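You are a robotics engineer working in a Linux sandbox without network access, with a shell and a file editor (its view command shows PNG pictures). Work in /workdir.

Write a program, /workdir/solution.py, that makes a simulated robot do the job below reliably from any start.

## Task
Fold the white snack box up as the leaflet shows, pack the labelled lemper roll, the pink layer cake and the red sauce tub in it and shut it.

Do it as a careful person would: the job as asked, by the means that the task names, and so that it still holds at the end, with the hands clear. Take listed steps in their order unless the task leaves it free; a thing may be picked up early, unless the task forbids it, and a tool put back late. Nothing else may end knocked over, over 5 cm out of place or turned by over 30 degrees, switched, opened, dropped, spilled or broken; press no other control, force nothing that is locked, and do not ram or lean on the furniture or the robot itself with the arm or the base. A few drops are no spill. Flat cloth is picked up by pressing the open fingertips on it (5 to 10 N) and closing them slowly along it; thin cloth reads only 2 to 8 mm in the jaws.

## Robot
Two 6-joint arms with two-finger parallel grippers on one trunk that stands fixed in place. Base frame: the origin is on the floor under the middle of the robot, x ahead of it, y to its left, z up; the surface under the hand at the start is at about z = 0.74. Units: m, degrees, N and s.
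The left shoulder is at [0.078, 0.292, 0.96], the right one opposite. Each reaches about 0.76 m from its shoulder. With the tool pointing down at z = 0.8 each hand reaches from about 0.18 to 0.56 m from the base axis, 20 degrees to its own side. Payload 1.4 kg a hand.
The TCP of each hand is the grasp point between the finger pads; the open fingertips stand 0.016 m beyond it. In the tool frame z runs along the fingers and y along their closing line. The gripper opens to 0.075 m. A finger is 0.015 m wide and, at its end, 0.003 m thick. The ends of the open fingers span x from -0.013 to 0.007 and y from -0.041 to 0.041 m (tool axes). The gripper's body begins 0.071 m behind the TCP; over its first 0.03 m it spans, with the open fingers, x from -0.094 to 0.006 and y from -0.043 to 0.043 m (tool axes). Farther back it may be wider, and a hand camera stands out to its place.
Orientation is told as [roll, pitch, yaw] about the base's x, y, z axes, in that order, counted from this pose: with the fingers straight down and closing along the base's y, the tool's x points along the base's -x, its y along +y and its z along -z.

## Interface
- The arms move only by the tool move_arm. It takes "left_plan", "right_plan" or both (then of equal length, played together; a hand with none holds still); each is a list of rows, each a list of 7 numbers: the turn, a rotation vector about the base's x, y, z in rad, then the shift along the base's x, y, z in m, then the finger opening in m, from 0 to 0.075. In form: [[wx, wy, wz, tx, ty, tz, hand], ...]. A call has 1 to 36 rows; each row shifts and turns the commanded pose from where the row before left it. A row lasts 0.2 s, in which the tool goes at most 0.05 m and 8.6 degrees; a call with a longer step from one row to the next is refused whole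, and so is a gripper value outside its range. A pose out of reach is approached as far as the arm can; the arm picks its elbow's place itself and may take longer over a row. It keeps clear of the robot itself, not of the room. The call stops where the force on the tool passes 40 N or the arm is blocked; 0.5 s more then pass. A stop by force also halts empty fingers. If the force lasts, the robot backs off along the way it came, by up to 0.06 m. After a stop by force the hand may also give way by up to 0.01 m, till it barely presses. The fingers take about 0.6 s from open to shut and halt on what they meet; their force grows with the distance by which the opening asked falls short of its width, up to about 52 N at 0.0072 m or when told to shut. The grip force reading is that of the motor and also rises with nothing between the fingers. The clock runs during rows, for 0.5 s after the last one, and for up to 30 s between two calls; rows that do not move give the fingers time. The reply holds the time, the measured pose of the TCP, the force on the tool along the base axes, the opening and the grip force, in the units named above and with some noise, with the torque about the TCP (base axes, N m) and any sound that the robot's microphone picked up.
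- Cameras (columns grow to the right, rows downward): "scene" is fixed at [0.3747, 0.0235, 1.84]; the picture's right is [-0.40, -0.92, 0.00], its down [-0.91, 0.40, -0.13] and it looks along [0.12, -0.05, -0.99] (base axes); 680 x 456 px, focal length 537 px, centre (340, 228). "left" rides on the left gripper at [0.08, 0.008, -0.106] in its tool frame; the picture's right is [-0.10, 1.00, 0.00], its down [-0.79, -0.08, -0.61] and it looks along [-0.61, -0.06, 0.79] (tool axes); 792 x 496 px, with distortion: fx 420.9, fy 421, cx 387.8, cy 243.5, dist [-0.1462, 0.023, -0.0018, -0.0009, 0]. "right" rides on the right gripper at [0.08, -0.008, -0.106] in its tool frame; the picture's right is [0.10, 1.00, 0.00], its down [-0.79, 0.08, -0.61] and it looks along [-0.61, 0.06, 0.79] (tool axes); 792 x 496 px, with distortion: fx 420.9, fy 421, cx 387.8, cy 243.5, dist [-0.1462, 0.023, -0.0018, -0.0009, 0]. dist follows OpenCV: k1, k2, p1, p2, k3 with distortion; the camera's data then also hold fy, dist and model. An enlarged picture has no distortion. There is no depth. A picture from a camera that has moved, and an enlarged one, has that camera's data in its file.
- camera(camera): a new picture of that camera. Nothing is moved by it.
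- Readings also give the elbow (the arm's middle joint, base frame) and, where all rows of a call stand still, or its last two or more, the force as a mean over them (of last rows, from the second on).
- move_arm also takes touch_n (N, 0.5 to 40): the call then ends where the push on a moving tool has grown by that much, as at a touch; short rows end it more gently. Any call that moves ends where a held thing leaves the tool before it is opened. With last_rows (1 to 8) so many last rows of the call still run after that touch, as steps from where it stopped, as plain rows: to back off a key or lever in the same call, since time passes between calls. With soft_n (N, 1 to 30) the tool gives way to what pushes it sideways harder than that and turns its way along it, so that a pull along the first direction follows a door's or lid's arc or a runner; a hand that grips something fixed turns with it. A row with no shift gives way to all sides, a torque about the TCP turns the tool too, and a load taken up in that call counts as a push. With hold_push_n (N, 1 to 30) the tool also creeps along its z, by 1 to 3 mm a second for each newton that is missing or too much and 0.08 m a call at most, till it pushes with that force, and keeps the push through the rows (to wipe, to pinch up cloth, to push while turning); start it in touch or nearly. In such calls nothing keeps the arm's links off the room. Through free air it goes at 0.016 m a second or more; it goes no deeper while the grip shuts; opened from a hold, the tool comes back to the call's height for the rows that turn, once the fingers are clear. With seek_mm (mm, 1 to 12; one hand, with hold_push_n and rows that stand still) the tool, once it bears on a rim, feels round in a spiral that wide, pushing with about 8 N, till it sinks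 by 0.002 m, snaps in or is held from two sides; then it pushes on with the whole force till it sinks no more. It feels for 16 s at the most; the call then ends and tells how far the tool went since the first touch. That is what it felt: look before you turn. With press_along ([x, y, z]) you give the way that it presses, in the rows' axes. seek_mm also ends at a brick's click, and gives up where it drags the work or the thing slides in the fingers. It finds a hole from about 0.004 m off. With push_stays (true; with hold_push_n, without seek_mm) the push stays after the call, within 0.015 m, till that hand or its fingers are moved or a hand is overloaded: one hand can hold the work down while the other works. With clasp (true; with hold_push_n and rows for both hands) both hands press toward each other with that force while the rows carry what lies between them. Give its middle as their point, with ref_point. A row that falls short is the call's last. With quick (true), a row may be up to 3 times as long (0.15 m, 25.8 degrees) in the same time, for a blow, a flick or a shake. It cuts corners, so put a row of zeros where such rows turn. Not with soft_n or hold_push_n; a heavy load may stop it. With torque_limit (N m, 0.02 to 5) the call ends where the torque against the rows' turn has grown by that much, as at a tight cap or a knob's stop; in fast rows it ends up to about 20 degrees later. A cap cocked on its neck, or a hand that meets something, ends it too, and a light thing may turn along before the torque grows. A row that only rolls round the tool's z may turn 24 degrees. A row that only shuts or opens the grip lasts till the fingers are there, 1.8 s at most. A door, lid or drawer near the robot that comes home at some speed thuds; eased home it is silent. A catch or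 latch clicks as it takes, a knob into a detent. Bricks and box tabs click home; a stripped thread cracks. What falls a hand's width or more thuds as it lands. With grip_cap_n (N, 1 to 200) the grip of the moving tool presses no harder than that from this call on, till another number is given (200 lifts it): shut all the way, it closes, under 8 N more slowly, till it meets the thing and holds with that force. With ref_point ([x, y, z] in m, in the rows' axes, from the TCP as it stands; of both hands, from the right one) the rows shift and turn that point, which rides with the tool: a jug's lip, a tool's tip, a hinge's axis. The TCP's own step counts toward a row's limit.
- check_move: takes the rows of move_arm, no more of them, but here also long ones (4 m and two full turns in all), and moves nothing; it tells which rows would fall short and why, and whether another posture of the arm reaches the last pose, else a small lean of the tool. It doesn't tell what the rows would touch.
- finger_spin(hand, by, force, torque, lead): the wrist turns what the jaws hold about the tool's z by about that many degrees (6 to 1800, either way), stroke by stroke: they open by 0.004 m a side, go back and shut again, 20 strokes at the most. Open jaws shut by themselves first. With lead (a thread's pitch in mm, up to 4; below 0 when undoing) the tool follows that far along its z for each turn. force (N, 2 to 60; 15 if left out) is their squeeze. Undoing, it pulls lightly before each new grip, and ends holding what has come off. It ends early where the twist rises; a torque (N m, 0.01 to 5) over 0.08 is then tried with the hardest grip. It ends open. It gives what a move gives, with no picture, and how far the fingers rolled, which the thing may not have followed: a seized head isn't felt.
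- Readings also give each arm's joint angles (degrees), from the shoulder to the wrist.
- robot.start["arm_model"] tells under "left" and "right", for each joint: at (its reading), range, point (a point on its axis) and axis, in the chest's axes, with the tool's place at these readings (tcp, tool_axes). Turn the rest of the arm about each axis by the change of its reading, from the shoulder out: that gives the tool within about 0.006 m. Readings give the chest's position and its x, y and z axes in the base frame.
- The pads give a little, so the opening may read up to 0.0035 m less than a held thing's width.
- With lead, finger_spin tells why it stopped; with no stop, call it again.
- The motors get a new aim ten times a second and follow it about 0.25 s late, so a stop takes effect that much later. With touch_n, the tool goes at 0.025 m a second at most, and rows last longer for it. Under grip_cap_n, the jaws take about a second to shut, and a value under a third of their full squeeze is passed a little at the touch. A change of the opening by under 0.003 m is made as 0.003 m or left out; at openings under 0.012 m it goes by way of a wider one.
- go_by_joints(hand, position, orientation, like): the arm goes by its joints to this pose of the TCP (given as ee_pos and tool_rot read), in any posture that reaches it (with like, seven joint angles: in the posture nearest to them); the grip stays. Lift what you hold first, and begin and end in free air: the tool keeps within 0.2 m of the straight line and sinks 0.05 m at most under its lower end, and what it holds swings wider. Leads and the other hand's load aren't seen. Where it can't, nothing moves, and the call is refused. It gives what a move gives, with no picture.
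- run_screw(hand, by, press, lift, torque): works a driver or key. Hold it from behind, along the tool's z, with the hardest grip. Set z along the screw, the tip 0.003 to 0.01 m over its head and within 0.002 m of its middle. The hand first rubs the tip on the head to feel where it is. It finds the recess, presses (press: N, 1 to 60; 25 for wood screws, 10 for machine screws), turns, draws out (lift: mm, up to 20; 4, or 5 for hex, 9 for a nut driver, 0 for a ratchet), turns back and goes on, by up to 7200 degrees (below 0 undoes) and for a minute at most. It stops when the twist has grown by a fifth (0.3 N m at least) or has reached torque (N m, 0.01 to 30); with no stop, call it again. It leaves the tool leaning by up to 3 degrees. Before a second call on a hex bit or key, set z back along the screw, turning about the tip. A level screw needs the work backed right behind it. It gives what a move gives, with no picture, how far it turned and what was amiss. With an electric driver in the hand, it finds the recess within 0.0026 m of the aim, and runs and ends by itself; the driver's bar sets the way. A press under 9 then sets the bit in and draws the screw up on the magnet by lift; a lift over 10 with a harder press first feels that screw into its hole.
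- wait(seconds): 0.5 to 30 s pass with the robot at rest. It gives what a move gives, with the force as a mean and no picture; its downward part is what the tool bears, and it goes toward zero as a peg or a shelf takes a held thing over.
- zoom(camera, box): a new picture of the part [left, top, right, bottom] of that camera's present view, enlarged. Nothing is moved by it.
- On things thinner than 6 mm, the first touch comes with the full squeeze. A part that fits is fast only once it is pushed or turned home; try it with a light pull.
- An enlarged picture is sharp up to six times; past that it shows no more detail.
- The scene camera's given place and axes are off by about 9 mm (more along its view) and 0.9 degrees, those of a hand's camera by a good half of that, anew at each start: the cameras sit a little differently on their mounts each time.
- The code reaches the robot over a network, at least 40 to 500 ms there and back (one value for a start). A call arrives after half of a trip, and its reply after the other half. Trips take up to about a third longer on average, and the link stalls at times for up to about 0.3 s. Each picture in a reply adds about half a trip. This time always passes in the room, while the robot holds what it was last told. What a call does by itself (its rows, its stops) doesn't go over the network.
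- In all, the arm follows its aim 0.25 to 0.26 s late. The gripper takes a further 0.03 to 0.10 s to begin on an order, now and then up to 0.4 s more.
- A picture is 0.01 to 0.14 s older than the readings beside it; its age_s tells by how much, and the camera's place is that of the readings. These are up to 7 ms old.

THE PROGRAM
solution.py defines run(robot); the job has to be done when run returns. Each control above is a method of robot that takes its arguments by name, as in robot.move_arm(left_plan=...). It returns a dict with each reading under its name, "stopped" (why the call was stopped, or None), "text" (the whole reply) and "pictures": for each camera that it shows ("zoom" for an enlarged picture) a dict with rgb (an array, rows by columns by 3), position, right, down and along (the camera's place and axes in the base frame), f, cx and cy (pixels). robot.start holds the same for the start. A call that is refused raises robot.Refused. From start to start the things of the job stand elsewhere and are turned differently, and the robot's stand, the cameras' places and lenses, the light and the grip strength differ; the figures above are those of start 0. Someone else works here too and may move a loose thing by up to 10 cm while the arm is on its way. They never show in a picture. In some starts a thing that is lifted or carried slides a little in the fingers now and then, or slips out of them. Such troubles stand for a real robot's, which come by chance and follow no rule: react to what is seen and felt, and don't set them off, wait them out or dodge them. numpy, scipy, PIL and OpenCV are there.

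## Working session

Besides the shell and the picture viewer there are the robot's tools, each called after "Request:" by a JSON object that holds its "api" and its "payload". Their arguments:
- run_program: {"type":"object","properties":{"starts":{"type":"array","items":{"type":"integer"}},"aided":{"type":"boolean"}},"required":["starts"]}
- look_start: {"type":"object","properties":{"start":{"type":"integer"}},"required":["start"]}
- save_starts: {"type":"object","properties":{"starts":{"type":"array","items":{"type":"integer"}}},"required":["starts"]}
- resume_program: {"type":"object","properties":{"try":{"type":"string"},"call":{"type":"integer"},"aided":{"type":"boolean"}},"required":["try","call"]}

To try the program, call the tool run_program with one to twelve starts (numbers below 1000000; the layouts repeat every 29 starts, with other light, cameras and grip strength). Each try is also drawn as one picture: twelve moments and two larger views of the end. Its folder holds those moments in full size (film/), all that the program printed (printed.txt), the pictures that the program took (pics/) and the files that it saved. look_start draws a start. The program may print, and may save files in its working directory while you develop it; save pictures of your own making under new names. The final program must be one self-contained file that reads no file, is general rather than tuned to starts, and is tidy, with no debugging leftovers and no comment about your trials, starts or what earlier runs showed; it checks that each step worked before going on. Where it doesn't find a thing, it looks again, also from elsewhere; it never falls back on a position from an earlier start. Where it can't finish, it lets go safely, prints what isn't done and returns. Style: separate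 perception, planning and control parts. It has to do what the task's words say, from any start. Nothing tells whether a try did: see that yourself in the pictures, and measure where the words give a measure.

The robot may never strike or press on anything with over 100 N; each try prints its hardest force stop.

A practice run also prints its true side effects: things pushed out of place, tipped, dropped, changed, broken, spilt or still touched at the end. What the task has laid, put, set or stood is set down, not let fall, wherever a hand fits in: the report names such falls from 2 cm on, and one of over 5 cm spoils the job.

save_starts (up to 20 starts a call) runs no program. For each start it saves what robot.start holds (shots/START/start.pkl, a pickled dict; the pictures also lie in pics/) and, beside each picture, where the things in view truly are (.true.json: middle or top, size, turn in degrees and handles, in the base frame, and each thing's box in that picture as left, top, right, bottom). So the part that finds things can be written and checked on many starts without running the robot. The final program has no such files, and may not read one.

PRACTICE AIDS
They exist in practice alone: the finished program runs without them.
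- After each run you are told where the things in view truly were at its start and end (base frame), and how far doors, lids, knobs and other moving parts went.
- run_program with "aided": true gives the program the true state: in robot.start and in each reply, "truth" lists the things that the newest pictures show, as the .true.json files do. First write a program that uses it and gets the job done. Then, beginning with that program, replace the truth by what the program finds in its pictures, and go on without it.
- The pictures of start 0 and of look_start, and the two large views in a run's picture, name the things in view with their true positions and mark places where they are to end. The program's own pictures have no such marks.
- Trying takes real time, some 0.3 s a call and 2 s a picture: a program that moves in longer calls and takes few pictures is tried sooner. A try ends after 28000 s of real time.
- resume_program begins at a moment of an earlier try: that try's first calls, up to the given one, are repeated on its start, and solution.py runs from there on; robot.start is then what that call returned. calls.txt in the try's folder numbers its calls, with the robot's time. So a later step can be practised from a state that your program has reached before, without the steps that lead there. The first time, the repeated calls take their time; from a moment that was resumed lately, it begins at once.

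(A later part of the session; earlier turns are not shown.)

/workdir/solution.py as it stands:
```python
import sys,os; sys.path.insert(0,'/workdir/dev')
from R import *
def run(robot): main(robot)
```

```bash
cd /workdir; cat src/e_control.py src/f_senses.py
```

```text
# ----------------------------------------------------------------------------
# Control
# ----------------------------------------------------------------------------
class Stopped(Setback):
    """The robot ended a move early."""


class Arms:
    """Moves the soft arms: a force is made by commanding a pose beyond the one that the hand is to have."""

    def __init__(self, robot, estimate):
        self.robot, self.estimate, self.reading = robot, estimate, robot.start
        self.command, self.aim, self.clicks = {}, {}, 0
        self.adrift = set(HANDS)
        for hand in HANDS:
            self.anchor(hand, self.reading[hand + '_opening'])

    def joints(self, hand):
        return inverse(hand, np.array(self.reading[hand + '_ee_pos']), from_rpy(self.reading[hand + '_tool_rot']))

    def opening(self, hand):
        return self.reading[hand + '_opening']

    def anchor(self, hand, opening):
        """Takes the pose of a hand that touches nothing as its command."""
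        q = self.joints(hand)
        self.command[hand] = q
        self.aim[hand] = aim_of(hand, q + self.estimate.joint_error(hand, q), opening)

    def spring_torques(self, hand):
        return JOINT_STIFFNESS * (self.command[hand] - self.joints(hand))

    def actual(self, hand):
        """The present aim with the place, axes and force that the hand truly has."""
        q, aim, torques = self.joints(hand), self.aim[hand], self.spring_torques(hand)
        p, R, joints, axes = arm_links(hand, q + self.estimate.joint_error(hand, q) - JOINT_GIVE * torques)
        point = p + R @ aim.offset
        trust = vec(1, 1, 1, 4, 4, 4)
        force = np.linalg.lstsq(np.cross(axes, point - joints) * trust[:, None], torques * trust, rcond=None)[0]
        return aim.but(point=point, axes=R, force=force)

    def lag(self, hand):
        """Where the hand truly is, as seen from its aim."""
        return self.actual(hand).point - self.aim[hand].point

    def command_for(self, hand, aim):
        """The joint angles to ask for; an aim just beyond the arm's range is approached as far as may be."""
        close = []
        for near in drawn_in(hand, aim):
            q = near.joints(hand)
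            if q is not None:
                q = near.command(hand, q) - self.estimate.joint_error(hand, q)
            if joint_margin(q) > 0:
                return q
            close += [q] if joint_margin(q) > -6 else []
        if not close:
            raise Setback('a pose is out of reach of the %s hand' % hand)
        return np.clip(close[0], JOINT_RANGE[:, 0] + 0.005, JOINT_RANGE[:, 1] - 0.005)

    def follow(self, paths, pace=0.012, **options):
        """Leads hands through their lists of aims in step, by at most `pace` metres of command a row."""
        count = max(len(path) for path in paths.values())
        stations = {hand: [self.aim[hand]] + path + path[-1:] * (count - len(path)) for hand, path in paths.items()}
        steps = {hand: [] for hand in paths}
        for i in range(count):
            ends = {hand: (steps[hand][-1][1] if steps[hand] else self.command[hand],
                           self.command_for(hand, stations[hand][i + 1])) for hand in paths}
            rows = max(self.rows_between(hand, *ends[hand], pace) for hand in paths)
            for hand in paths:
                a, b = stations[hand][i:i + 2]
                slack = ends[hand][0] - self.command_for(hand, a)
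                for share in np.linspace(0, 1, rows + 1)[1:]:
                    aim = a.towards(b, share)
                    steps[hand].append((aim, self.command_for(hand, aim) + slack * (1 - share)))
        self.play(steps, **options)

    def swing(self, paths, pace=0.04):
        """Takes hands through their lists of aims in free air, straight by the joints."""
        count = max(len(path) for path in paths.values())
        steps = {hand: [(self.aim[hand], self.command[hand])] for hand in paths}
        for i in range(count):
            aims = {hand: path[min(i, len(path) - 1)] for hand, path in paths.items()}
            ends = {hand: (steps[hand][-1][1], self.command_for(hand, aims[hand])) for hand in paths}
            rows = max(self.rows_between(hand, *ends[hand], pace) for hand in paths)
            for hand, (a, b) in ends.items():
                steps[hand] += [(aims[hand], a + (b - a) * share) for share in np.linspace(0, 1, rows + 1)[1:]]
        self.play({hand: way[1:] for hand, way in steps.items()})

    @staticmethod
    def rows_between(hand, a, b, pace):
        poses = [forward(hand, a + (b - a) * share) for share in np.linspace(0, 1, 7)]
        shift = max(np.linalg.norm(v[0] - u[0]) for u, v in zip(poses, poses[1:]))
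        twist = max(np.linalg.norm(log_rot(v[1] @ u[1].T)) for u, v in zip(poses, poses[1:]))
        return int(np.ceil(6 * max(shift / pace, np.degrees(twist) / min(7.0, 500 * pace), 0.01)))

    def play(self, steps, holding=False, **options):
        """Sends lists of (aim, commanded joints) to the robot, a row each. Unless `holding`, card may leave the fingers.
        Any stop makes the measured poses the commands of both hands."""
        done, lapses = 0, 0
        while done < max(map(len, steps.values())):
            ways = {hand: way[done:done + 36] for hand, way in steps.items()}
            self.ask(self.robot.move_arm, **{hand + '_plan': self.rows(hand, way) for hand, way in ways.items()}, **options)
            for hand, way in ways.items():
                self.aim[hand], self.command[hand] = way[-1]
            self.clicks += self.reading['text'].count('click')
            stop = self.reading['stopped']
            if stop:
                idle = {hand: [(self.aim[hand], self.command[hand])] * max(map(len, steps.values())) for hand in HANDS}
                self.command, self.adrift = {hand: self.joints(hand) for hand in HANDS}, set(HANDS)
                if holding or 'left the tool' not in stop or lapses > 5:
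                    raise Stopped(stop)
                row = done + int(re.search(r'row (\d+)', stop).group(1)) - 1
                steps, done, lapses = self.rejoined({**idle, **steps}, row), 0, lapses + 1
            elif 'out of reach' in self.reading['text']:
                self.adrift.update(steps)
                raise Setback('a pose was out of reach')
            else:
                done += 36

    def rows(self, hand, way):
        poses = [forward(hand, q) for q in [self.command[hand]] + [q for _, q in way]]
        return [[float(v) for v in (*log_rot(b[1] @ a[1].T), *(b[0] - a[0]), aim.opening)]
                for a, b, (aim, _) in zip(poses, poses[1:], way)]

    def ask(self, control, **arguments):
        try:
            self.reading = control(**arguments)
        except self.robot.Refused as refusal:
            raise Setback('the robot refused a move (%s)' % refusal)

    def wait(self, seconds):
        self.ask(self.robot.wait, seconds=seconds)

    def escape(self, hand, opening):
        """Opens the fingers and lifts the hand straight up, wherever it is."""
        rows = [[0, 0, 0, 0, 0, rise, opening] for rise in [0] * 3 + [0.02] * 6]
        self.ask(self.robot.move_arm, **{hand + '_plan': rows})
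        self.anchor(hand, opening)
        self.adrift.add(hand)

    def rejoined(self, steps, row):
        """The steps from a row on, after rows that lead there from the present commands."""
        count = max(self.rows_between(hand, self.command[hand], way[row][1], 0.02) for hand, way in steps.items())
        return {hand: [(way[row][0], self.command[hand] + (way[row][1] - self.command[hand]) * k / count)
                       for k in range(1, count)] + way[row:] for hand, way in steps.items()}

    def realign(self, hand):
        """A stop leaves the robot's command known only roughly; a move to an absolute pose in free air mends that."""
        if hand in self.adrift:
            position, axes = forward(hand, self.command[hand])
            self.ask(self.robot.go_by_joints, hand=hand, position=position.tolist(), orientation=to_rpy(axes).tolist(),
                     like=self.reading[hand + '_joint angles'])
            self.adrift.discard(hand)


# ----------------------------------------------------------------------------
# Looking
# ----------------------------------------------------------------------------
NEAR_SEARCH = WIDE_SEARCH[1:]
FINE_SEARCH = ((8, (4, 3, 2)), WIDE_SEARCH[-1])


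class Eyes:
    """Takes pictures and feeds them to the estimate."""

    def __init__(self, robot, arms):
        self.robot, self.arms, self.estimate = robot, arms, arms.estimate
        self.scene = self.wrap(robot.start['pictures']['scene'], 'scene')
        self.white, self.tabletop = {}, Tabletop()

    def wrap(self, picture, camera):
        view = View(picture, camera, {h: self.arms.joints(h) for h in HANDS}, {h: self.arms.opening(h) for h in HANDS})
        self.estimate.aim_view(view)
        return view

    def view(self, camera):
        return self.wrap(self.robot.camera(camera=camera)['pictures'][camera], camera)

    def close_up(self, points):
        """An enlarged picture from the scene camera that takes in the points."""
        self.estimate.aim_view(self.scene)
        pixels, size = self.scene.project(points)[0], self.scene.size
        half = size * np.clip(((np.ptp(pixels, axis=0) + 24) / size).max(), 0.17, 1.0) / 2
        middle = np.clip((pixels.min(0) + pixels.max(0)) / 2, half, size - half)
        box = [int(v) for v in (*(middle - half), *(middle + half))]
        return self.wrap(self.robot.zoom(camera='scene', box=box)['pictures']['zoom'], 'scene')

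    def box_view(self):
        return self.close_up(carton_points(self.estimate.carton()))

    def refine(self, view, search=NEAR_SEARCH, least=0.55):
        hidden = self.estimate.robot_cover(view)
        fit = self.estimate.fit_carton(view, hidden, self.estimate.x, search)
        if fit is None or fit.score < least:
            return None
        self.estimate.accept(fit)
        if view.camera not in self.white and fit.weight.sum() > 40:
            self.white[view.camera] = card_colour(view, hidden, self.estimate.carton())
        return fit

    def search_box(self, view, twists, least=0.55):
        """Looks for the box all over a view, turned by any of the twists."""
        found, score = find_carton(view, self.estimate.robot_cover(view), self.estimate.carton(), twists)
        if score < 0.25:
            return None
        known = self.estimate.x.copy(), self.estimate.cov.copy()
        self.estimate.expect_place(found.centre, found.yaw, 0.02, 4)
        fit = self.refine(view, FINE_SEARCH if view.camera == 'scene' else WIDE_SEARCH, least)
        if fit is None:
            self.estimate.x, self.estimate.cov = known
        return fit

    def measure_bend(self, view, crease, low, high):
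        """Finds a crease's angle within a range; None where the view doesn't show it."""
        angles = np.arange(low, high + 0.1, 1.0)
        evidence = self.estimate.scan_bend(view, self.estimate.robot_cover(view), crease, angles)
        if evidence.max() < 2:
            return None
        self.estimate.expect_bend(crease, angles[evidence.argmax()], 3)
        self.refine(view, least=0.45)
        return self.estimate.carton().bends[crease]

    def measure_by_outline(self, view, crease, low, high):
        """Finds a crease's angle within a range from the carton's outline against the table."""
        angles = np.arange(high, low - 0.1, -2.0)
        return angles[self.estimate.scan_outline(view, self.tints(view), self.estimate.robot_cover(view), crease, angles).argmax()]

    def shows_card(self, corners):
        """Whether mostly card is seen within a patch of the table that should be bare."""
        view = self.close_up(corners)
        patch = view.cover([corners]) & ~self.estimate.robot_cover(view)
        return self.tints(view)['pale'][patch].sum() > 0.6 * patch.sum() + 50

    def tints(self, view):
        return tint_masks(view, self.white.get(view.camera, self.white['scene']))

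    def map_table(self, views):
        for view in views:
            hidden = self.estimate.robot_cover(view)
            self.tabletop.add(view, self.tints(view), hidden)
        self.tabletop.conclude(self.estimate.carton())

    def spot(self, view, snack, in_place=False):
        """A snack as a view shows it, and how well it fits."""
        hidden = self.estimate.robot_cover(view)
        card = view.cover(self.estimate.carton().pieces(), 2)
        return find_snack(view, self.tints(view), hidden, card, snack, self.tabletop, in_place)
```

```bash
cd /workdir; for s in 119 140 69 73 75 0 1 2 19 21 22 25; do echo "== $s"; grep -hE "gripped|set down|seen |setback|measured flap" runs/096_start$s/log.txt | cut -c1-190; done | head -190
```

```text
== 119
#31 seen 0.82 open [75.0, 75.0]
#33 seen 0.80 roll at [460 319] err(-6,-6,-0) z0 tilt0 open [75.0, 75.0]
#35 gripped roll at [461 321] err(-6,-8,-1) z0 tilt0 open [33.0, 75.0]
#37 set down roll at [370 319] err(85,-6,-62) z0 tilt0 open [33.0, 75.0]
#45 seen 0.55 open [75.0, 68.0]
#47 seen 0.55 cake at [229 192] err(-16,-2,0) z0 tilt0 open [75.0, 68.0]
#49 gripped cake at [227 195] err(-15,-4,-14) z0 tilt0 open [75.0, 29.8]
#51 set down cake at [286 272] err(-74,-81,14) z0 tilt0 open [75.0, 29.9]
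#232 seen 0.84 roll at [382 266] err(-21,44,8) z0 tilt0 open [75.0, 75.0]
#232 setback: the lemper roll is not where it was box d(-9,14,1) | 
#238 seen 0.79 open [75.0, 75.0]
#240 seen 0.82 roll at [385 252] err(-7,-6,1) z0 tilt0 open [75.0, 75.0]
#242 gripped roll at [385 254] err(-7,-8,-1) z1 tilt6 open [27.2, 75.0]
[65s 0.75 w305][66s 0.78 w224]#248 set down roll at [455  54] err(-77,192,19) z4 tilt6 open [28.7, 75.0]
#256 seen 0.87 open [67.6, 75.0]
#258 seen 0.85 cake at [285 271] err(-8,-2,-2) z0 tilt0 open [67.6, 75.0]
#260 gripped cake at [285 271] err(-6,-3,-2) z0 tilt0 open [27.2, 75.0]
#262 set down cake at [370 278] err(-91,-10,58) z0 tilt0 open [24.7, 75.0]
#267 seen 0.65 open [69.0, 75.0]
#269 seen 0.65 cake at [370 278] err(-5,-7,-1) z0 tilt0 open [69.0, 75.0]
#271 gripped cake at [369 278] err(-5,-7,-1) z0 tilt0 open [26.6, 75.0]
[69s 0.75 w316][70s 0.78 w209]#277 set down cake at [458   6] err(-94,265,45) z3 tilt0 open [26.6, 75.0]
#290 seen 0.95 open [74.6, 75.0]
#292 seen 0.92  tub at [ 331 -390] err(-19,-13,0) z0 tilt0 open [74.6, 75.0]
#294 gripped  tub at [ 331 -390] err(-19,-15,0) z0 tilt0 open [74.6, 45.8]
[73s 0.77 w284][74s 0.78 w255]#300 set down  tub at [458 -47] err(-146,-358,0) z3 tilt1 roll at [456  55] err(-15,-6,-0) z3 tilt0 cake at [460   5] err(-15,-9,-2) z3 tilt0 open [74.6, 45.8]
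[80s 0.68 w227]#319 measured flap 30.2 true flap=65.8 l(-91,-14,55)F(-1,-1,-9)o9 r(88,-30,216)F(2,-2,1)o30 box d(-10,14,1) | back=89.6 flap=65.8
#319 setback: a panel has sprung back to 30 degrees l(-91,-14,55)F(-1,-1,-9)o9 r(88,-30,216)F(2,-2,1)o30 box d(-10,14,1) | 
#325 setback: the right hand does not have the card l(-91,-13,55)F(-1,-1,-9)o9 r(46,45,227)F(-1,0,-1)o0 box d(-10,14,1) | 
#340 setback: the right hand does not have the card l(-92,-12,53)F(-0,0,-10)o9 r(46,45,227)F(-1,0,-1)o0 box d(-10,14,1) | 
#355 setback: the right hand does not have the card l(-91,-13,53)F(-0,0,-10)o9 r(45,43,223)F(1,-1,0)o0 box d(-10,13,1) | 
#370 setback: the right hand does not have the card l(-91,-12,53)F(-0,1,-11)o9 r(46,45,224)F(-0,-0,-0)o0 box d(-10,14,1) | 
== 140
#31 seen 0.83 open [75.0, 75.0]
#33 seen 0.83 roll at [509 155] err(8,-17,-3) z0 tilt0 open [75.0, 75.0]
#35 gripped roll at [509 155] err(9,-17,-1) z0 tilt0 open [32.9, 75.0]
#37 set down roll at [561 347] err(-43,-209,84) z0 tilt0 open [32.9, 75.0]
#45 seen 0.56 open [74.9, 68.0]
#47 seen 0.47 cake at [685  34] err(-6,-20,-5) z0 tilt0 open [74.9, 68.0]
#49 gripped cake at [685  40] err(-8,-24,6) z0 tilt0 open [74.9, 31.3]
#51 setback: stopped in row 7 (right hand): the held thing left the tool; the commanded pose is now the measured one r(-155,255,49)F(0,-0,0)o0 box d(-11,5,2) | 
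#59 seen 0.54 open [74.9, 68.6]
#61 seen 0.45 cake at [691  28] err(-5,-20,-1) z0 tilt0 open [74.9, 68.6]
#63 gripped cake at [692  29] err(-9,-20,-2) z0 tilt0 open [74.9, 29.2]
#66 set down cake at [ 429 -458] err(254,467,81) z0 tilt0 open [74.9, 29.2]
#248 seen 0.81 open [75.0, 75.0]
#250 seen 0.79 roll at [561 347] err(13,-25,-2) z0 tilt0 open [75.0, 75.0]
#252 gripped roll at [561 347] err(13,-23,-2) z0 tilt2 open [32.8, 75.0]
[69s 0.75 w171][70s 0.78 w154]#258 set down roll at [446  64] err(128,260,-3) z4 tilt5 open [32.6, 75.0]
#266 seen 0.68 open [74.6, 69.0]
#268 seen 0.68 cake at [ 427 -458] err(-17,-21,-2) z0 tilt0 open [74.6, 69.0]
#270 gripped cake at [ 428 -457] err(-19,-24,-3) z0 tilt0 open [74.6, 26.6]
[73s 0.71 w193][74s 0.75 w153]#276 set down cake at [445  16] err(-36,-497,-61) z3 tilt0 open [74.6, 22.6]
#284 seen 0.88 open [74.6, 75.0]
#286 seen 0.90  tub at [ 491 -540] err(-19,-27,0) z0 tilt0 open [74.6, 75.0]
#288 gripped  tub at [ 491 -540] err(-19,-27,0) z0 tilt0 open [74.6, 45.7]
[77s 0.72 w193][78s 0.73 w135]#295 set down  tub at [440 -31] err(32,-536,0) z3 tilt1 open [74.6, 45.7]
[84s 0.73 w216]#314 measured flap 63.3 true flap=60.4 l(-93,-8,56)F(-0,-2,-9)o9 r(89,-28,217)F(0,-1,0)o30 box d(-19,-1,2) | back=89.7 flap=60.4
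== 69
#28 seen 0.72 open [74.9, 74.9]
#30 seen 0.70 roll at [706 162] err(-12,-11,-3) z0 tilt0 open [74.9, 74.9]
#32 gripped roll at [705 160] err(-11,-9,-1) z0 tilt0 open [33.8, 74.9]
#34 set down roll at [601 339] err(93,-188,-46) z0 tilt0 open [33.8, 74.9]
#42 seen 0.80 open [67.9, 74.9]
#44 seen 0.75 cake at [440 250] err(-10,-5,-3) z0 tilt0 open [67.9, 74.9]
#46 gripped cake at [440 250] err(-10,-7,-1) z0 tilt0 open [29.1, 74.9]
#48 set down cake at [373 284] err(57,-41,26) z0 tilt0 open [29.1, 74.9]
#233 seen 0.79 open [74.9, 74.9]
#235 seen 0.78 roll at [601 339] err(-7,-14,-3) z0 tilt0 open [74.9, 74.9]
#237 gripped roll at [602 337] err(-8,-9,-1) z1 tilt2 open [33.0, 74.9]
[67s 0.78 w213][68s 0.81 w132]#243 set down roll at [450  57] err(144,271,-3) z4 tilt6 open [33.0, 74.9]
#251 seen 0.71 open [68.1, 74.9]
#253 seen 0.67 cake at [372 285] err(-8,-9,-2) z0 tilt0 open [68.1, 74.9]
#255 gripped cake at [371 285] err(-7,-6,-1) z0 tilt0 open [28.6, 74.9]
[71s 0.77 w218][72s 0.80 w150]#261 set down cake at [455   9] err(-91,270,46) z3 tilt0 open [28.6, 74.9]
#269 seen 0.55  tub at [ 378 -553] err(-32,48,0) z0 tilt0 open [74.6, 74.9]
#269 setback: the sauce tub is not where it was box d(-9,12,1) | 
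#275 seen 0.87 open [74.6, 74.9]
#277 seen 0.94  tub at [ 378 -553] err(-26,-16,0) z0 tilt0 open [74.6, 74.9]
#279 gripped  tub at [ 379 -553] err(-27,-15,0) z0 tilt0 open [74.6, 45.8]
[76s 0.76 w181][77s 0.80 w143]#286 set down  tub at [453 -40] err(-101,-528,0) z3 tilt0 roll at [452  57] err(-11,-11,3) z3 tilt0 cake at [456   9] err(-13,-7,-1) z3 tilt0 open [74.6, 45.8]
[83s 0.78 w200]#305 measured flap 65.8 true flap=64.8 l(-91,-14,52)F(-1,-2,-8)o9 r(88,-24,217)F(3,-5,1)o29 box d(-8,13,1) | back=89.3 flap=64.8
== 73
#28 seen 0.84 open [75.0, 75.0]
#30 seen 0.80 roll at [416 283] err(7,-9,-3) z0 tilt0 open [75.0, 75.0]
#32 gripped roll at [416 283] err(7,-9,-1) z0 tilt0 open [33.8, 75.0]
#34 set down roll at [356 369] err(67,-95,64) z0 tilt0 open [33.8, 75.0]
#42 seen 0.80 open [67.9, 75.0]
#44 seen 0.76 cake at [549 203] err(7,-12,0) z0 tilt0 open [67.9, 75.0]
#46 gripped cake at [550 202] err(5,-11,-1) z0 tilt0 open [27.8, 75.0]
#48 set down cake at [567 340] err(-12,-149,67) z0 tilt0 open [27.8, 75.0]
#226 seen 0.78 open [75.0, 75.0]
#228 seen 0.80 roll at [357 369] err(10,-9,-3) z0 tilt0 open [75.0, 75.0]
#230 gripped roll at [356 370] err(11,-8,-0) z0 tilt1 open [33.4, 75.0]
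[67s 0.71 w297][68s 0.75 w197]#236 set down roll at [444  56] err(-77,306,36) z4 tilt6 open [33.1, 75.0]
#244 seen 0.72 open [66.0, 75.0]
#246 seen 0.67 cake at [567 340] err(7,-14,-2) z0 tilt0 open [66.0, 75.0]
#248 gripped cake at [567 339] err(8,-13,-1) z0 tilt0 open [29.4, 75.0]
[71s 0.73 w323][72s 0.76 w216]#254 set down cake at [447   7] err(128,319,-6) z3 tilt0 open [29.4, 75.0]
#262 seen 0.91 open [75.0, 75.0]
#264 seen 0.86  tub at [ 404 -402] err(-8,-13,0) z0 tilt0 open [75.0, 75.0]
#266 gripped  tub at [ 404 -403] err(-6,-15,0) z0 tilt0 open [75.0, 45.8]
[75s 0.72 w251][76s 0.76 w221]#272 set down  tub at [445 -40] err(-47,-378,0) z3 tilt1 roll at [444  57] err(1,-13,-3) z3 tilt0 cake at [448   7] err(1,-11,-1) z3 tilt0 open [75.0, 45.8]
[82s 0.70 w287]#291 measured flap 65.0 true flap=64.4 l(-92,-12,55)F(-0,-2,-8)o9 r(90,-27,216)F(1,-1,0)o30 box d(-12,-2,1) | back=89.8 flap=64.4
== 75
#31 seen 0.76 open [74.9, 74.9]
#33 seen 0.70 roll at [681  54] err(-11,10,-2) z0 tilt0 open [74.9, 74.9]
#35 gripped roll at [682  55] err(-10,13,2) z0 tilt0 open [32.8, 74.9]
#37 set down roll at [604 320] err(68,-252,-6) z0 tilt1 open [32.8, 74.9]
#45 seen 0.82 open [68.0, 74.9]
#47 seen 0.80 open [68.0, 74.9]
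#49 gripped cake at [430  71] err(-7,6,0) z0 tilt0 open [27.4, 74.9]
#51 set down cake at [376 277] err(47,-200,-86) z0 tilt0 open [26.6, 74.9]
#234 seen 0.80 open [74.5, 74.9]
#236 seen 0.75 roll at [604 320] err(-16,8,0) z0 tilt0 open [74.5, 74.9]
#238 gripped roll at [603 320] err(-16,10,1) z0 tilt0 open [34.2, 74.9]
[67s 0.73 w272][68s 0.81 w177]#244 set down roll at [447  42] err(140,288,-2) z4 tilt5 open [34.2, 74.9]
#257 seen 0.70 open [69.1, 74.9]
#259 seen 0.67 cake at [374 277] err(-12,5,1) z0 tilt0 open [65.9, 74.9]
#261 gripped cake at [372 279] err(-10,4,1) z0 tilt0 open [29.2, 74.9]
[71s 0.76 w272][72s 0.81 w196]#267 set down cake at [444  -4] err(-82,287,48) z3 tilt0 open [29.2, 74.9]
#280 seen 0.91 open [74.9, 74.9]
#282 seen 0.91  tub at [ 403 -547] err(3,3,0) z0 tilt0 open [74.9, 74.9]
#284 gripped  tub at [ 403 -547] err(4,2,0) z0 tilt0 open [74.9, 45.7]
[75s 0.74 w222][76s 0.81 w162]#290 set down  tub at [440 -57] err(-33,-488,0) z3 tilt1 open [74.9, 45.7]
[82s 0.52 w209]#309 measured flap 16.2 true flap=63.7 l(-90,-12,51)F(-1,-2,-8)o9 r(90,-28,218)F(-2,2,-1)o30 box d(6,6,-1) | front=89.4 lid=1.3 flap=63.7
#309 setback: a panel has sprung back to 16 degrees l(-90,-12,51)F(-1,-2,-8)o9 r(90,-28,218)F(-2,2,-1)o30 box d(6,6,-1) | 
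#315 setback: the right hand does not have the card l(-90,-13,51)F(-1,-2,-9)o9 r(46,47,227)F(-1,1,-1)o0 box d(6,7,-1) | 
#330 setback: the right hand does not have the card l(-89,-13,50)F(-1,-3,-7)o9 r(47,46,228)F(-1,1,-1)o0 box d(6,7,-1) | 
#345 setback: the right hand does not have the card l(-89,-13,50)F(-1,-2,-8)o9 r(46,45,227)F(-1,1,-1)o0 box d(6,7,-1) | 
#360 setback: the right hand does not have the card l(-88,-14,50)F(-0,-2,-9)o9 r(47,46,227)F(-1,1,-1)o0 box d(6,6,-1) | 
== 0
#30 seen 0.79 open [68.0, 75.0]
#32 seen 0.75 cake at [568 293] err(-0,5,0) z0 tilt0 open [68.0, 75.0]
#34 gripped cake at [569 295] err(2,3,1) z0 tilt0 open [27.6, 75.0]
#36 set down cake at [572 327] err(-1,-29,-21) z0 tilt0 open [24.4, 75.0]
#44 seen 0.84 open [75.0, 75.0]
#46 seen 0.79  tub at [ 408 -314] err(11,4,0) z0 tilt0 open [75.0, 75.0]
#48 gripped  tub at [ 409 -314] err(10,5,0) z0 tilt0 open [75.0, 45.8]
#50 set down  tub at [ 352 -356] err(67,47,0) z0 tilt0 open [75.0, 45.8]
#200 seen 0.82 open [75.0, 75.0]
#202 seen 0.79 roll at [337 284] err(4,4,2) z0 tilt0 open [75.0, 75.0]
#204 gripped roll at [337 284] err(5,3,1) z1 tilt3 open [33.1, 75.0]
[58s 0.70 w226][59s 0.75 w198]#210 set down roll at [435  46] err(-93,241,-58) z4 tilt6 open [33.0, 75.0]
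#218 seen 0.61 open [68.0, 75.0]
#220 seen 0.57 cake at [572 327] err(1,6,-1) z0 tilt0 open [68.0, 75.0]
#222 gripped cake at [572 327] err(2,6,1) z0 tilt0 open [25.7, 75.0]
[62s 0.71 w251][63s 0.79 w182]#228 set down cake at [438  -2] err(136,335,-6) z3 tilt0 open [25.7, 75.0]
#236 seen 0.88 open [74.7, 75.0]
#238 seen 0.87  tub at [ 352 -356] err(14,2,0) z0 tilt0 open [74.7, 75.0]
#240 gripped  tub at [ 353 -356] err(13,0,0) z0 tilt0 open [74.7, 45.8]
[66s 0.72 w253][67s 0.78 w186]#246 set down  tub at [438 -51] err(-72,-305,0) z3 tilt0 open [74.7, 45.8]
[73s 0.76 w266]#265 measured flap 64.0 true flap=60.6 l(-90,-12,53)F(-0,-1,-10)o9 r(88,-27,217)F(2,-2,1)o30 box d(5,-7,-1) | back=89.8 flap=60.6
== 1
#28 seen 0.84 open [75.0, 75.0]
#30 seen 0.83 roll at [362 315] err(6,5,0) z0 tilt0 open [75.0, 75.0]
#32 gripped roll at [362 315] err(7,5,1) z0 tilt0 open [32.8, 75.0]
#34 set down roll at [356 355] err(13,-35,87) z1 tilt1 open [32.8, 75.0]
#42 seen 0.83 open [67.8, 75.0]
#44 seen 0.78 cake at [500 241] err(6,7,0) z0 tilt0 open [67.8, 75.0]
#46 gripped cake at [502 241] err(4,7,1) z0 tilt0 open [29.4, 75.0]
#48 set down cake at [570 320] err(-64,-72,-82) z0 tilt0 open [29.4, 75.0]
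#56 seen 0.90 open [75.0, 75.0]
#58 seen 0.87  tub at [ 418 -350] err(17,8,0) z0 tilt0 open [75.0, 75.0]
#60 gripped  tub at [ 418 -350] err(17,9,0) z0 tilt0 open [75.0, 45.7]
#62 set down  tub at [ 391 -406] err(44,65,0) z0 tilt0 open [75.0, 45.7]
#230 seen 0.77 open [75.0, 74.6]
#232 seen 0.79 roll at [356 355] err(5,7,0) z0 tilt0 open [75.0, 74.6]
#234 gripped roll at [356 355] err(5,9,2) z0 tilt0 open [33.3, 74.6]
[63s 0.75 w336][64s 0.76 w266]#240 set down roll at [437  36] err(-76,328,40) z3 tilt1 open [33.3, 74.6]
#248 seen 0.69 open [65.8, 74.6]
#250 seen 0.68 cake at [571 320] err(2,11,2) z0 tilt0 open [68.9, 74.6]
#252 gripped cake at [571 318] err(3,13,1) z0 tilt0 open [30.3, 74.6]
[67s 0.76 w349][68s 0.77 w218]#258 set down cake at [438 -12] err(136,343,-3) z3 tilt0 open [30.1, 74.6]
#266 seen 0.89 open [75.0, 74.6]
#268 seen 0.82  tub at [ 391 -407] err(23,7,0) z0 tilt0 open [75.0, 74.6]
#270 gripped  tub at [ 391 -407] err(23,5,0) z0 tilt0 open [75.0, 45.1]
[71s 0.77 w344][72s 0.82 w239]#276 set down  tub at [435 -60] err(-21,-342,0) z3 tilt0 roll at [438  35] err(8,7,-1) z3 tilt0 cake at [441 -14] err(10,8,1) z3 tilt0 open [75.0, 45.2]
[78s 0.62 w295]#295 measured flap 29.4 true flap=65.2 l(-91,-13,54)F(-1,-3,-8)o9 r(89,-28,218)F(2,-3,1)o30 box d(6,-12,-1) | back=89.8 lid=1.3 flap=65.2
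#295 setback: a panel has sprung back to 29 degrees l(-91,-13,54)F(-1,-3,-8)o9 r(89,-28,218)F(2,-3,1)o30 box d(6,-12,-1) | 
#301 setback: the right hand does not have the card l(-91,-11,54)F(-1,-3,-8)o9 r(47,45,224)F(-0,0,0)o0 box d(7,-11,-2) | 
#316 setback: the right hand does not have the card l(-91,-10,54)F(0,-0,-10)o9 r(45,46,225)F(0,-0,0)o0 box d(6,-11,-2) | 
#331 setback: the right hand does not have the card l(-90,-11,54)F(-0,-1,-10)o9 r(48,44,224)F(-0,-0,-0)o0 box d(6,-11,-1) | 
#348 setback: the right hand does not have the card l(-90,-11,54)F(0,-0,-10)o9 r(46,45,224)F(-0,-0,0)o0 box d(6,-11,-1) | 
== 2
#28 seen 0.80 open [74.9, 74.9]
#30 seen 0.76 roll at [627 177] err(-10,3,1) z0 tilt0 open [74.9, 74.9]
#32 gripped roll at [628 178] err(-11,2,0) z0 tilt0 open [36.4, 74.9]
#34 set down roll at [598 324] err(19,-144,-36) z0 tilt0 open [36.1, 74.9]
```

```bash
cd /workdir; cat dev/R.py; cat tools/build.py; ls runs/096_start0
```

```text
"""step runner with logging for the whole pipeline"""
import pickle,sys,time,os,traceback,contextlib,glob
from H import *
SN={'lemper roll':'labelled lemper roll','layer cake':'pink layer cake','sauce tub':'red sauce tub'}
class Run:
    def __init__(s,robot,mark=None):
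        if mark:
            m=pickle.load(open('/workdir/runs/'+mark+'.pkl','rb')); s.spy=Spy(robot,m['n'],m['start'],m['true'],m['box']); s.spy.things=m['things']; s.J=m['J']
            s.J.arms.robot=s.J.eyes.robot=s.spy
        else:
            s.spy=Spy(robot); s.J=Job(s.spy)
        s.A,s.E,s.I=s.J.arms,s.J.estimate,s.J.eyes; s.last=dict(s.spy.true); s.k=0; s.said={}; s.hook()
    def hook(s):
        s.J.note=s.note
        def refine(view,*a,**k):
            f=Eyes.refine(s.I,view,*a,**k); s.k+=1
            g=f or s.E.fit_carton(view,s.E.robot_cover(view),s.E.x,a[0] if a else NEAR_SEARCH)
            print('[%d%s %s%s]'%(s.k,view.camera[0],g and '%.2f w%d'%(g.score,g.weight.sum()),'' if f else ' REJECTED'),end=''); Image.fromarray(draw_fit(view,g,s.E.robot_cover(view))).save('fit%02d.jpg'%s.k); return f
        s.I.refine=refine
    def mark(s,name):
        J=s.J; J.arms.robot=J.eyes.robot=None; del J.note,s.I.refine
        pickle.dump(dict(n=s.spy.n,start=s.spy.start,true=s.spy.true,box=s.spy.box,things=s.spy.things,J=J),open('%s.pkl'%name,'wb'))
        J.arms.robot=J.eyes.robot=s.spy; s.hook(); print('MARK',name,'call',s.spy.n,'t=%.0f'%getattr(s.spy,'time',0))
    def note(s,text):
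        C=s.E.carton()
        if text.startswith('setback'): print('!!',' < '.join('%s:%d'%(x.name,x.lineno) for x in traceback.extract_tb(sys.exc_info()[2])[:0:-1]))
        if text.startswith('measured'):
            k=eval(text[9:text.rindex(' ')]) if '(' in text else text.split()[1]; v=text.split()[-1]; text='measured %s %s true %s'%(tag(k),v[:4],s.spy.angles(k))
        if not text.startswith(('snacks','seen','gripped','set down','trouble')): Lab.note(s,text)
        else:
            print('#%d %s'%(s.spy.n,text),end='')
            for n,k in {**s.J.loose,**s.J.packed}.items():
                t=s.spy.things.get(SN[n]); key=(tuple(k.foot),t and tuple(t['centre'])); same=s.said.get(n)==key; s.said[n]=key
                if t and not same: print(' %s at %s err(%.0f,%.0f,%.0f) z%.0f tilt%s'%(n[-4:],(np.array(t['centre'][:2])*1e3).round().astype(int),*((k.foot-t['centre'])[:2]*1e3),0 if k.round else wrap(k.yaw-t['yaw'],180),(t['centre'][2]-TABLE-k.size[2]/2)*1e3,t.get('tilt')),end='')
            print(' open',[round(s.A.opening(h)*1e3,1) for h in HANDS])
        if text=='looked':
            bad=['%s %.0f/%.0f'%(tag(k),C.bends[k],v) for k,v in s.spy.true.items() if abs(C.bends[k]-v)>5 and k in s.spy.seen]
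            if bad: print('      est/true',', '.join(bad))
def main(robot,last=99,mark=None):
    """mark='075/13': go on after step 13 of run 075 at this start"""
    with open('log.txt','w',buffering=1) as f, contextlib.redirect_stdout(f):
        R=Run(robot,mark and mark.replace('/','_start%s/'%os.getcwd().split('start')[-1])); first=int(mark.split('/')[1])+1 if mark else 0; res='ok'
        for i,(name,step) in list(enumerate(job_steps(R.J)))[first:last+1]:
            print('==',i,name)
            try: R.J.persist(step); R.mark(i)
            except Exception as e:
                print('!!',' < '.join('%s:%d'%(x.name,x.lineno) for x in traceback.extract_tb(e.__traceback__)[:1:-1]),repr(e)); res='FAILED in %d %s at call %d: %r'%(i,name,R.spy.n,e); R.I.view('scene'); R.note('failed'); break
            if i==0: T=R.J.tabletop; print('side',R.J.bench.side); m=np.dstack([T.bare*90+(T.extent>0)*60,(T.extent>0)*100,T.covered*80]).astype(np.uint8); m[T.cells(T.fixtures)]=255; Image.fromarray(m[::-1,::-1]).save('map.png')
        R.I.view('scene'); print('END',res,'|',R.spy.angles())
    print(res,'| setbacks',open('log.txt').read().count('setback:'),'|',R.spy.angles(*[k for k in ('lid','flap') if k in R.spy.true]))
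import glob,sys
text=''.join(open(f).read() for f in sorted(glob.glob('/workdir/src/*.py')))
open('/workdir/solution.py' if sys.argv[1:]==['final'] else '/workdir/dev/core.py','w').write(text)
0.pkl
1.pkl
10.pkl
11.pkl
12.pkl
13.pkl
14.pkl
15.pkl
16.pkl
17.pkl
2.pkl
3.pkl
4.pkl
5.pkl
6.pkl
7.pkl
8.pkl
9.pkl
calls.txt
film
film.png
fit01.jpg
fit02.jpg
fit03.jpg
fit04.jpg
fit05.jpg
fit06.jpg
fit07.jpg
fit08.jpg
fit09.jpg
fit10.jpg
fit11.jpg
fit12.jpg
fit13.jpg
fit14.jpg
fit15.jpg
fit16.jpg
fit17.jpg
fit18.jpg
fit19.jpg
fit20.jpg
fit21.jpg
fit22.jpg
fit23.jpg
fit24.jpg
fit25.jpg
fit26.jpg
fit27.jpg
fit28.jpg
fit29.jpg
fit30.jpg
fit31.jpg
fit32.jpg
fit33.jpg
fit34.jpg
fit35.jpg
fit36.jpg
fit37.jpg
fit38.jpg
fit39.jpg
fit40.jpg
fit41.jpg
fit42.jpg
fit43.jpg
fit44.jpg
fit45.jpg
fit46.jpg
fit47.jpg
fit48.jpg
fit49.jpg
fit50.jpg
fit51.jpg
fit52.jpg
fit53.jpg
fit54.jpg
fit55.jpg
fit56.jpg
fit57.jpg
fit58.jpg
fit59.jpg
fit60.jpg
fit61.jpg
fit62.jpg
fit63.jpg
fit64.jpg
fit65.jpg
fit66.jpg
fit67.jpg
fit68.jpg
fit69.jpg
fit70.jpg
fit71.jpg
fit72.jpg
fit73.jpg
fit74.jpg
fit75.jpg
fit76.jpg
fit77.jpg
fit78.jpg
log.txt
map.png
pics
printed.txt
solution.py
```

```bash
cd /workdir; cat runs/096_start0/printed.txt | tail -5; sed -n 30,40p runs/096_start0/calls.txt | cut -c1-200; for s in 2 19 21 22 25; do echo "== $s"; grep -hE "gripped|set down" runs/096_start$s/log.txt | grep -v " tub at" | sed 's/\[[^]]*s 0[^]]*\]//g'| cut -c1-120; done
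```

```text
ok | setbacks 0 | lid=91.0 flap=88.6
30 42.0 s camera
31 43.7 s move_arm
32 43.9 s camera
33 45.5 s move_arm
34 51.0 s move_arm
35 53.6 s move_arm
36 55.8 s move_arm
37 58.3 s move_arm
38 60.9 s move_arm
39 61.1 s zoom
40 61.5 s camera
== 2
#32 gripped roll at [628 178] err(-11,2,0) z0 tilt0 open [36.4, 74.9]
#34 set down roll at [598 324] err(19,-144,-36) z0 tilt0 open [36.1, 74.9]
#212 gripped roll at [598 325] err(-11,2,1) z0 tilt0 open [34.3, 74.9]
#218 set down roll at [455  46] err(132,281,-2) z3 tilt1 open [34.3, 74.9]
#230 gripped cake at [350 270] err(-10,1,0) z0 tilt0 open [29.4, 74.9]
#236 set down cake at [456  -3] err(-116,274,-73) z3 tilt0 open [29.4, 74.9]
== 19
#32 gripped roll at [371 225] err(-7,1,0) z0 tilt0 open [32.5, 74.9]
#34 set down roll at [371 283] err(-7,-57,-24) z0 tilt0 open [30.4, 74.9]
#46 gripped cake at [586 263] err(-4,1,0) z1 tilt0 open [30.4, 74.9]
#48 set down cake at [596 326] err(-14,-62,-70) z0 tilt0 open [30.1, 74.9]
#230 gripped roll at [367 284] err(-4,1,0) z0 tilt1 open [32.9, 74.5]
#236 set down roll at [443  45] err(-80,240,53) z4 tilt4 open [32.5, 74.5]
#248 gripped cake at [596 328] err(-9,-0,0) z0 tilt0 open [28.0, 74.5]
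#254 set down cake at [450  -4] err(137,332,-5) z3 tilt0 open [27.6, 74.5]
== 21
#35 gripped roll at [507 186] err(-11,-0,0) z0 tilt0 open [25.4, 75.0]
#53 gripped roll at [546 228] err(-12,-1,0) z0 tilt0 open [26.5, 75.0]
#55 set down roll at [583 329] err(-49,-102,87) z0 tilt0 open [26.5, 75.0]
#67 gripped cake at [301 123] err(-19,6,0) z0 tilt0 open [74.5, 29.5]
#70 set down cake at [ 403 -461] err(-121,590,-14) z2 tilt1 open [74.5, 29.5]
#261 gripped roll at [582 330] err(-10,-2,-0) z1 tilt6 open [27.4, 75.0]
#267 set down roll at [465  49] err(107,279,-5) z4 tilt6 open [27.4, 75.0]
#299 gripped cake at [ 403 -461] err(-12,-5,0) z0 tilt1 open [75.0, 27.9]
#305 set down cake at [468  -2] err(-77,-464,-34) z3 tilt0 open [75.0, 27.9]
== 22
#32 gripped roll at [301 141] err(-2,3,-11) z0 tilt0 open [32.6, 75.0]
#34 set down roll at [373 351] err(-74,-207,-22) z2 tilt1 open [32.6, 75.0]
#46 gripped cake at [562 157] err(-7,16,2) z0 tilt0 open [29.3, 75.0]
#48 set down cake at [584 311] err(-29,-138,-43) z0 tilt0 open [29.5, 75.0]
#208 gripped roll at [371 354] err(-11,14,3) z0 tilt1 open [33.2, 75.0]
#214 set down roll at [449  33] err(-89,335,57) z4 tilt5 open [33.0, 75.0]
#226 gripped cake at [585 311] err(-16,25,3) z0 tilt0 open [26.6, 75.0]
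#232 set down cake at [451 -17] err(118,353,0) z3 tilt0 open [23.5, 75.0]
== 25
#32 gripped roll at [487 325] err(-7,6,1) z0 tilt0 open [33.1, 75.0]
#34 set down roll at [497 405] err(-17,-74,11) z0 tilt0 open [33.1, 75.0]
#46 gripped cake at [287 323] err(-3,3,0) z0 tilt0 open [30.2, 75.0]
#48 set down cake at [366 330] err(-82,-4,-90) z0 tilt0 open [30.4, 75.0]
#224 gripped roll at [498 405] err(-7,7,1) z0 tilt0 open [35.5, 75.0]
#230 set down roll at [449  43] err(42,369,12) z3 tilt2 open [35.4, 75.0]
#242 gripped cake at [364 331] err(-3,3,0) z0 tilt0 open [30.2, 75.0]
#248 set down cake at [449  -6] err(-88,340,57) z3 tilt0 open [30.2, 75.0]
```

```bash
cd /workdir; grep -n "class Snack" -A42 src/b_model.py; grep -n "class Grip" -A75 src/d_plan.py
```

```text
165:class Snack:
166-    """Shape and colours of a thing to pack, the grip that it bears (N), and where it stands."""
167-
168-    def __init__(self, name, body, face, colour, face_colour, squeeze, foot=0 * Z, yaw=0.0):
169-        self.name, self.body, self.face, self.colour, self.face_colour = name, body, face, colour, face_colour
170-        self.squeeze, self.foot, self.yaw = squeeze, foot, yaw
171-
172-    @property
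173-    def size(self):
174-        return np.ptp(self.body, axis=0) * MM
175-
176-    @property
177-    def round(self):
178-        return abs(self.size[0] - self.size[1]) < MM
179-
180-    def at(self, foot, yaw):
181-        return Snack(**{**vars(self), 'foot': np.array(foot, float), 'yaw': yaw})
182-
183-    def placed(self, points):
184-        return points * MM @ rot_z(np.radians(self.yaw)).T + self.foot
185-
186-    def points(self):
187-        return piece_points([self.placed(self.body)])
188-
189-
190-SNACKS = [Snack('lemper roll', np.vstack([prism(oblong(38, 60), 7, 27), prism(oblong(26, 58), 0, 34)]),
191-                prism(oblong(29, 56), 34), 'green', 'pale', 2.5),
192-          Snack('layer cake', prism(oblong(32, 60), 0, 22), prism(oblong(32, 60), 22), 'pink', 'pink', 2.0),
193-          Snack('sauce tub', np.vstack([prism(disc(47), 22, 26), prism(disc(40), 0)]), prism(disc(36), 26), 'red', 'pale', 4.5)]
194-
195-
196-# ----------------------------------------------------------------------------
197-# The robot's shape, as convex pieces given by their corners
198-# ----------------------------------------------------------------------------
199-def cuboid(xs, ys, zs):
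200-    return np.array([(x, y, z) for x in xs for y in ys for z in zs], float)
201-
202-
203-def piece_points(pieces):
204-    """Corners of convex pieces and points on the lines between them."""
205-    return np.vstack([(c[:, None] * t + c[::3] * (1 - t)).reshape(-1, 3) for c in pieces for t in (0.2, 0.5, 0.8)] + pieces)
206-
207-
562:class Grip:
563-    """How a hand has a snack: its heading from the snack's length, its lean that way, its tilt across it,
564-    and how far it stays short of the snack's middle."""
565-
566-    def __init__(self, hand, heading, lean, tilt=0.0, short=0.0):
567-        self.hand, self.heading, self.lean, self.tilt, self.short = hand, heading, lean, tilt, short
568-
569-    def width(self, snack):
570-        return snack.size[int(not snack.round and abs(sind(self.heading)) > 0.75)]
571-
572-    def aim(self, snack, spare):
573-        """The aim on a snack, with the fingers `spare` wider than it."""
574-        ahead = turn(Z, snack.yaw + self.heading) @ Y
575-        axes = turn(ahead, self.tilt) @ tool_frame(pointing(ahead, self.lean), x=-ahead)
576-        height = 0.0165 + 0.03 * abs(sind(self.tilt))
577-        return Aim(snack.foot + height * Z - self.short * ahead, axes, float(np.clip(self.width(snack) + spare, 0, OPEN)), GRASP)
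578-
579-    def approach(self, snack):
580-        aim = self.aim(snack, 0.036)
581-        return [aim.withdrawn(d) for d in (HOVER, HOVER / 2, 0)]
582-
583-    def carry(self, stations):
584-        """Aims through places of the snack; the wrist turns the way that its range allows."""
585-        def roll(snack):
586-            return wrap(snack.yaw + self.heading + 90 - bearing(snack.foot - SHOULDER[self.hand]))
587-
588-        aims = []
589-        for a, b in zip(stations, stations[1:]):
590-            count = 1 + int(max(np.linalg.norm(b.foot - a.foot) / 0.045, abs(roll(b) - roll(a)) / 25))
591-            for share in np.linspace(0, 1, count + 1)[1:]:
592-                foot = a.foot + share * (b.foot - a.foot)
593-                yaw = roll(a) + share * (roll(b) - roll(a)) + bearing(foot - SHOULDER[self.hand]) - 90 - self.heading
594-                aims.append((a.at(foot, yaw), self.aim(a.at(foot, yaw), -OPEN)))
595-        return aims
596-
597-    def can_carry(self, stations, obstacles):
598-        carried = self.carry(stations)
599-        return (feasible(self.hand, [aim for _, aim in carried], obstacles, 0.001) and
600-                all(gap([snack.placed(snack.body)], obstacles, 0.004) >= 0.004 for snack, _ in carried[:-1]))
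601-
602-
603-def lifted(snack, height):
604-    return snack.at(vec(*snack.foot[:2], TABLE + height), snack.yaw)
605-
606-
607-def hands_for(snack):
608-    return sorted(HANDS, key=lambda hand: np.linalg.norm(snack.foot - SHOULDER[hand]))
609-
610-
611-def packing_grips(snack, obstacles):
612-    """The grips on a snack that will also fit into the box, each with its slot."""
613-    for hand in hands_for(snack):
614-        for slot in SLOTS[snack.name]:
615-            handy = bearing(outward(hand, snack.foot)) - 90 - snack.yaw
616-            for heading in ([handy + d for d in (0, 30, -30, 60, -60, 90, -90)] if snack.round else (0, 180)):
617-                grip = Grip(hand, heading, *slot[3:])
618-                if feasible(hand, grip.approach(snack), obstacles):
619-                    yield grip, slot[:3]
620-
621-
622-def plan_packing(snack, carton, obstacles, skip=0):
623-    """A grip and the snack's stations: low to the box, up, over its wall and down into the snack's slot."""
624-    for grip, (x, y, heading) in islice(packing_grips(snack, obstacles), skip, None):
625-        yaw = carton.yaw + heading - grip.heading
626-        over, within, slot = (snack.at(carton.at(x, y - back, z), yaw) for back, z in ((20, 0), (8, 40), (0, 3)))
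627-        asides = (snack.at(carton.at(-165 * SIDE[grip.hand], -25), yaw), snack)
628-        for high, aside, low in product((0.1, 0.082), asides, (0.015, 0.048)):
629-            stations = [snack, lifted(snack, low), lifted(aside, low), lifted(aside, high), lifted(over, high), within, slot]
630-            if grip.can_carry(stations, obstacles):
631-                return grip, stations
632-    return None
633-
634-
635-def any_grips(snack, obstacles):
636-    """All grips that reach a snack, the squarest first."""
637-    headings = ([(h, 0) for h in range(0, 360, 30)] if snack.round else
```

```bash
cd /workdir; cat > tools/grips.py <<'E'
import re,glob,sys,collections
for run in sys.argv[1:]:
    out=collections.defaultdict(list)
    for f in sorted(glob.glob('/workdir/runs/%s_*/log.txt'%run)):
        name=None;g=None
        for l in open(f):
            m=re.search(r'#\d+ (seen|gripped|set down)(.*) open \[(.*), (.*)\]',l)
            if not m: continue
            n=re.search(r'(roll|cake|tub) at',m.group(2)); o=min(float(m.group(3)),float(m.group(4)))
            if m.group(1)!='set down' and n: name=n.group(1)
            if m.group(1)=='gripped': g=o; out[name].append('%.0f'%o)
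            if m.group(1)=='set down' and g and g-o>1.5: out[name][-1]+='>%.0f'%o
    for n in ('roll','cake'): print(run,n,' '.join(out[n]))
E
python3 tools/grips.py 077 078 079 080 081 082 090 091 092 093 094 095 096; ls runs | cut -c1-3 | uniq -c | tail -22 | tr '\n' ' '; diff /tmp/src094/g_job.py src/g_job.py | grep -n -i -E "cap|grip\.aim|squeeze" | cut -c1-200
```

```text
077 roll 31 31 32 31 31 31 30 31 31 32 33 28 27 27 34>31 31 33 33 31 32 31 31 32 31 32 34
077 cake 29 29 29 27 29>22 29 29 28 28 28 29 27 28 28 27 27 27 28
078 roll 33
078 cake 
079 roll 
079 cake 29
080 roll 31
080 cake 
081 roll 33
081 cake 28
082 roll 32 34 33 33 32 31 32 32 33 31 32 33 33 32 33 33 33 31 34 33 32 34 34 35
082 cake 28 29 29 29 28 28 29 29 30 29 29 28 29 28 28 29 28 28 28 29 29 28 29 29 28 29 28 28 28
090 roll 
090 cake 
091 roll 
091 cake 
092 roll 
092 cake 
093 roll 33 32 33 33 33 34 33 32 33 34 32 33 34 34 33 33 35 37 34
093 cake 29 30 27 29 30 30 29 30 29 27 29 29 30 30 30 30 29 30 30 30 28>24 28
094 roll 33 33 36 33 33 33 34 35 34 36 34 33 36 34 33 34 33 36 33
094 cake 0 30 28>25 28 30 29 30 29 28>26 27 29 30 30 27 26 28 29 29 30
095 roll 
095 cake 
096 roll 33 33 33 33 27 33 33 32>30 33 36 34 25 26 27 33 33 33 36 34 33 34 33 33 34
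096 cake 28>24 26 29 30 30 27>25 27 31 29 27>23 30 28 29 30 28 29 27>24 30 30 29 29 28 29 27 29
      8 075      10 076      11 077       1 078       1 079       1 080       1 081      10 082       1 083       1 084       1 085       1 086       1 087       4 088       3 089       1 090       1 091       4 092      10 093      12 094       1 095      12 096 33:>         for squeeze in SQ:
34:>             self.travel(hand, plan_raising(self.carton, side, squeeze)[0].relaxed().shifted(0.02 * Z - 0.007 * push))
37:>             aims, down = plan_raising(self.carton, side, squeeze), -2.4 * Z * (self.carton.bends['back'] < 2)
71:<         self.work(hand, aims[7:-4], grip_cap_n=20)
72:<         self.note('wing squeezed')
81:>             push, squeeze, leave = plan_wing(self.carton, side, peak)
85:>             self.work(hand, squeeze, grip_cap_n=20)
86:>             self.note('wing squeezed')
```

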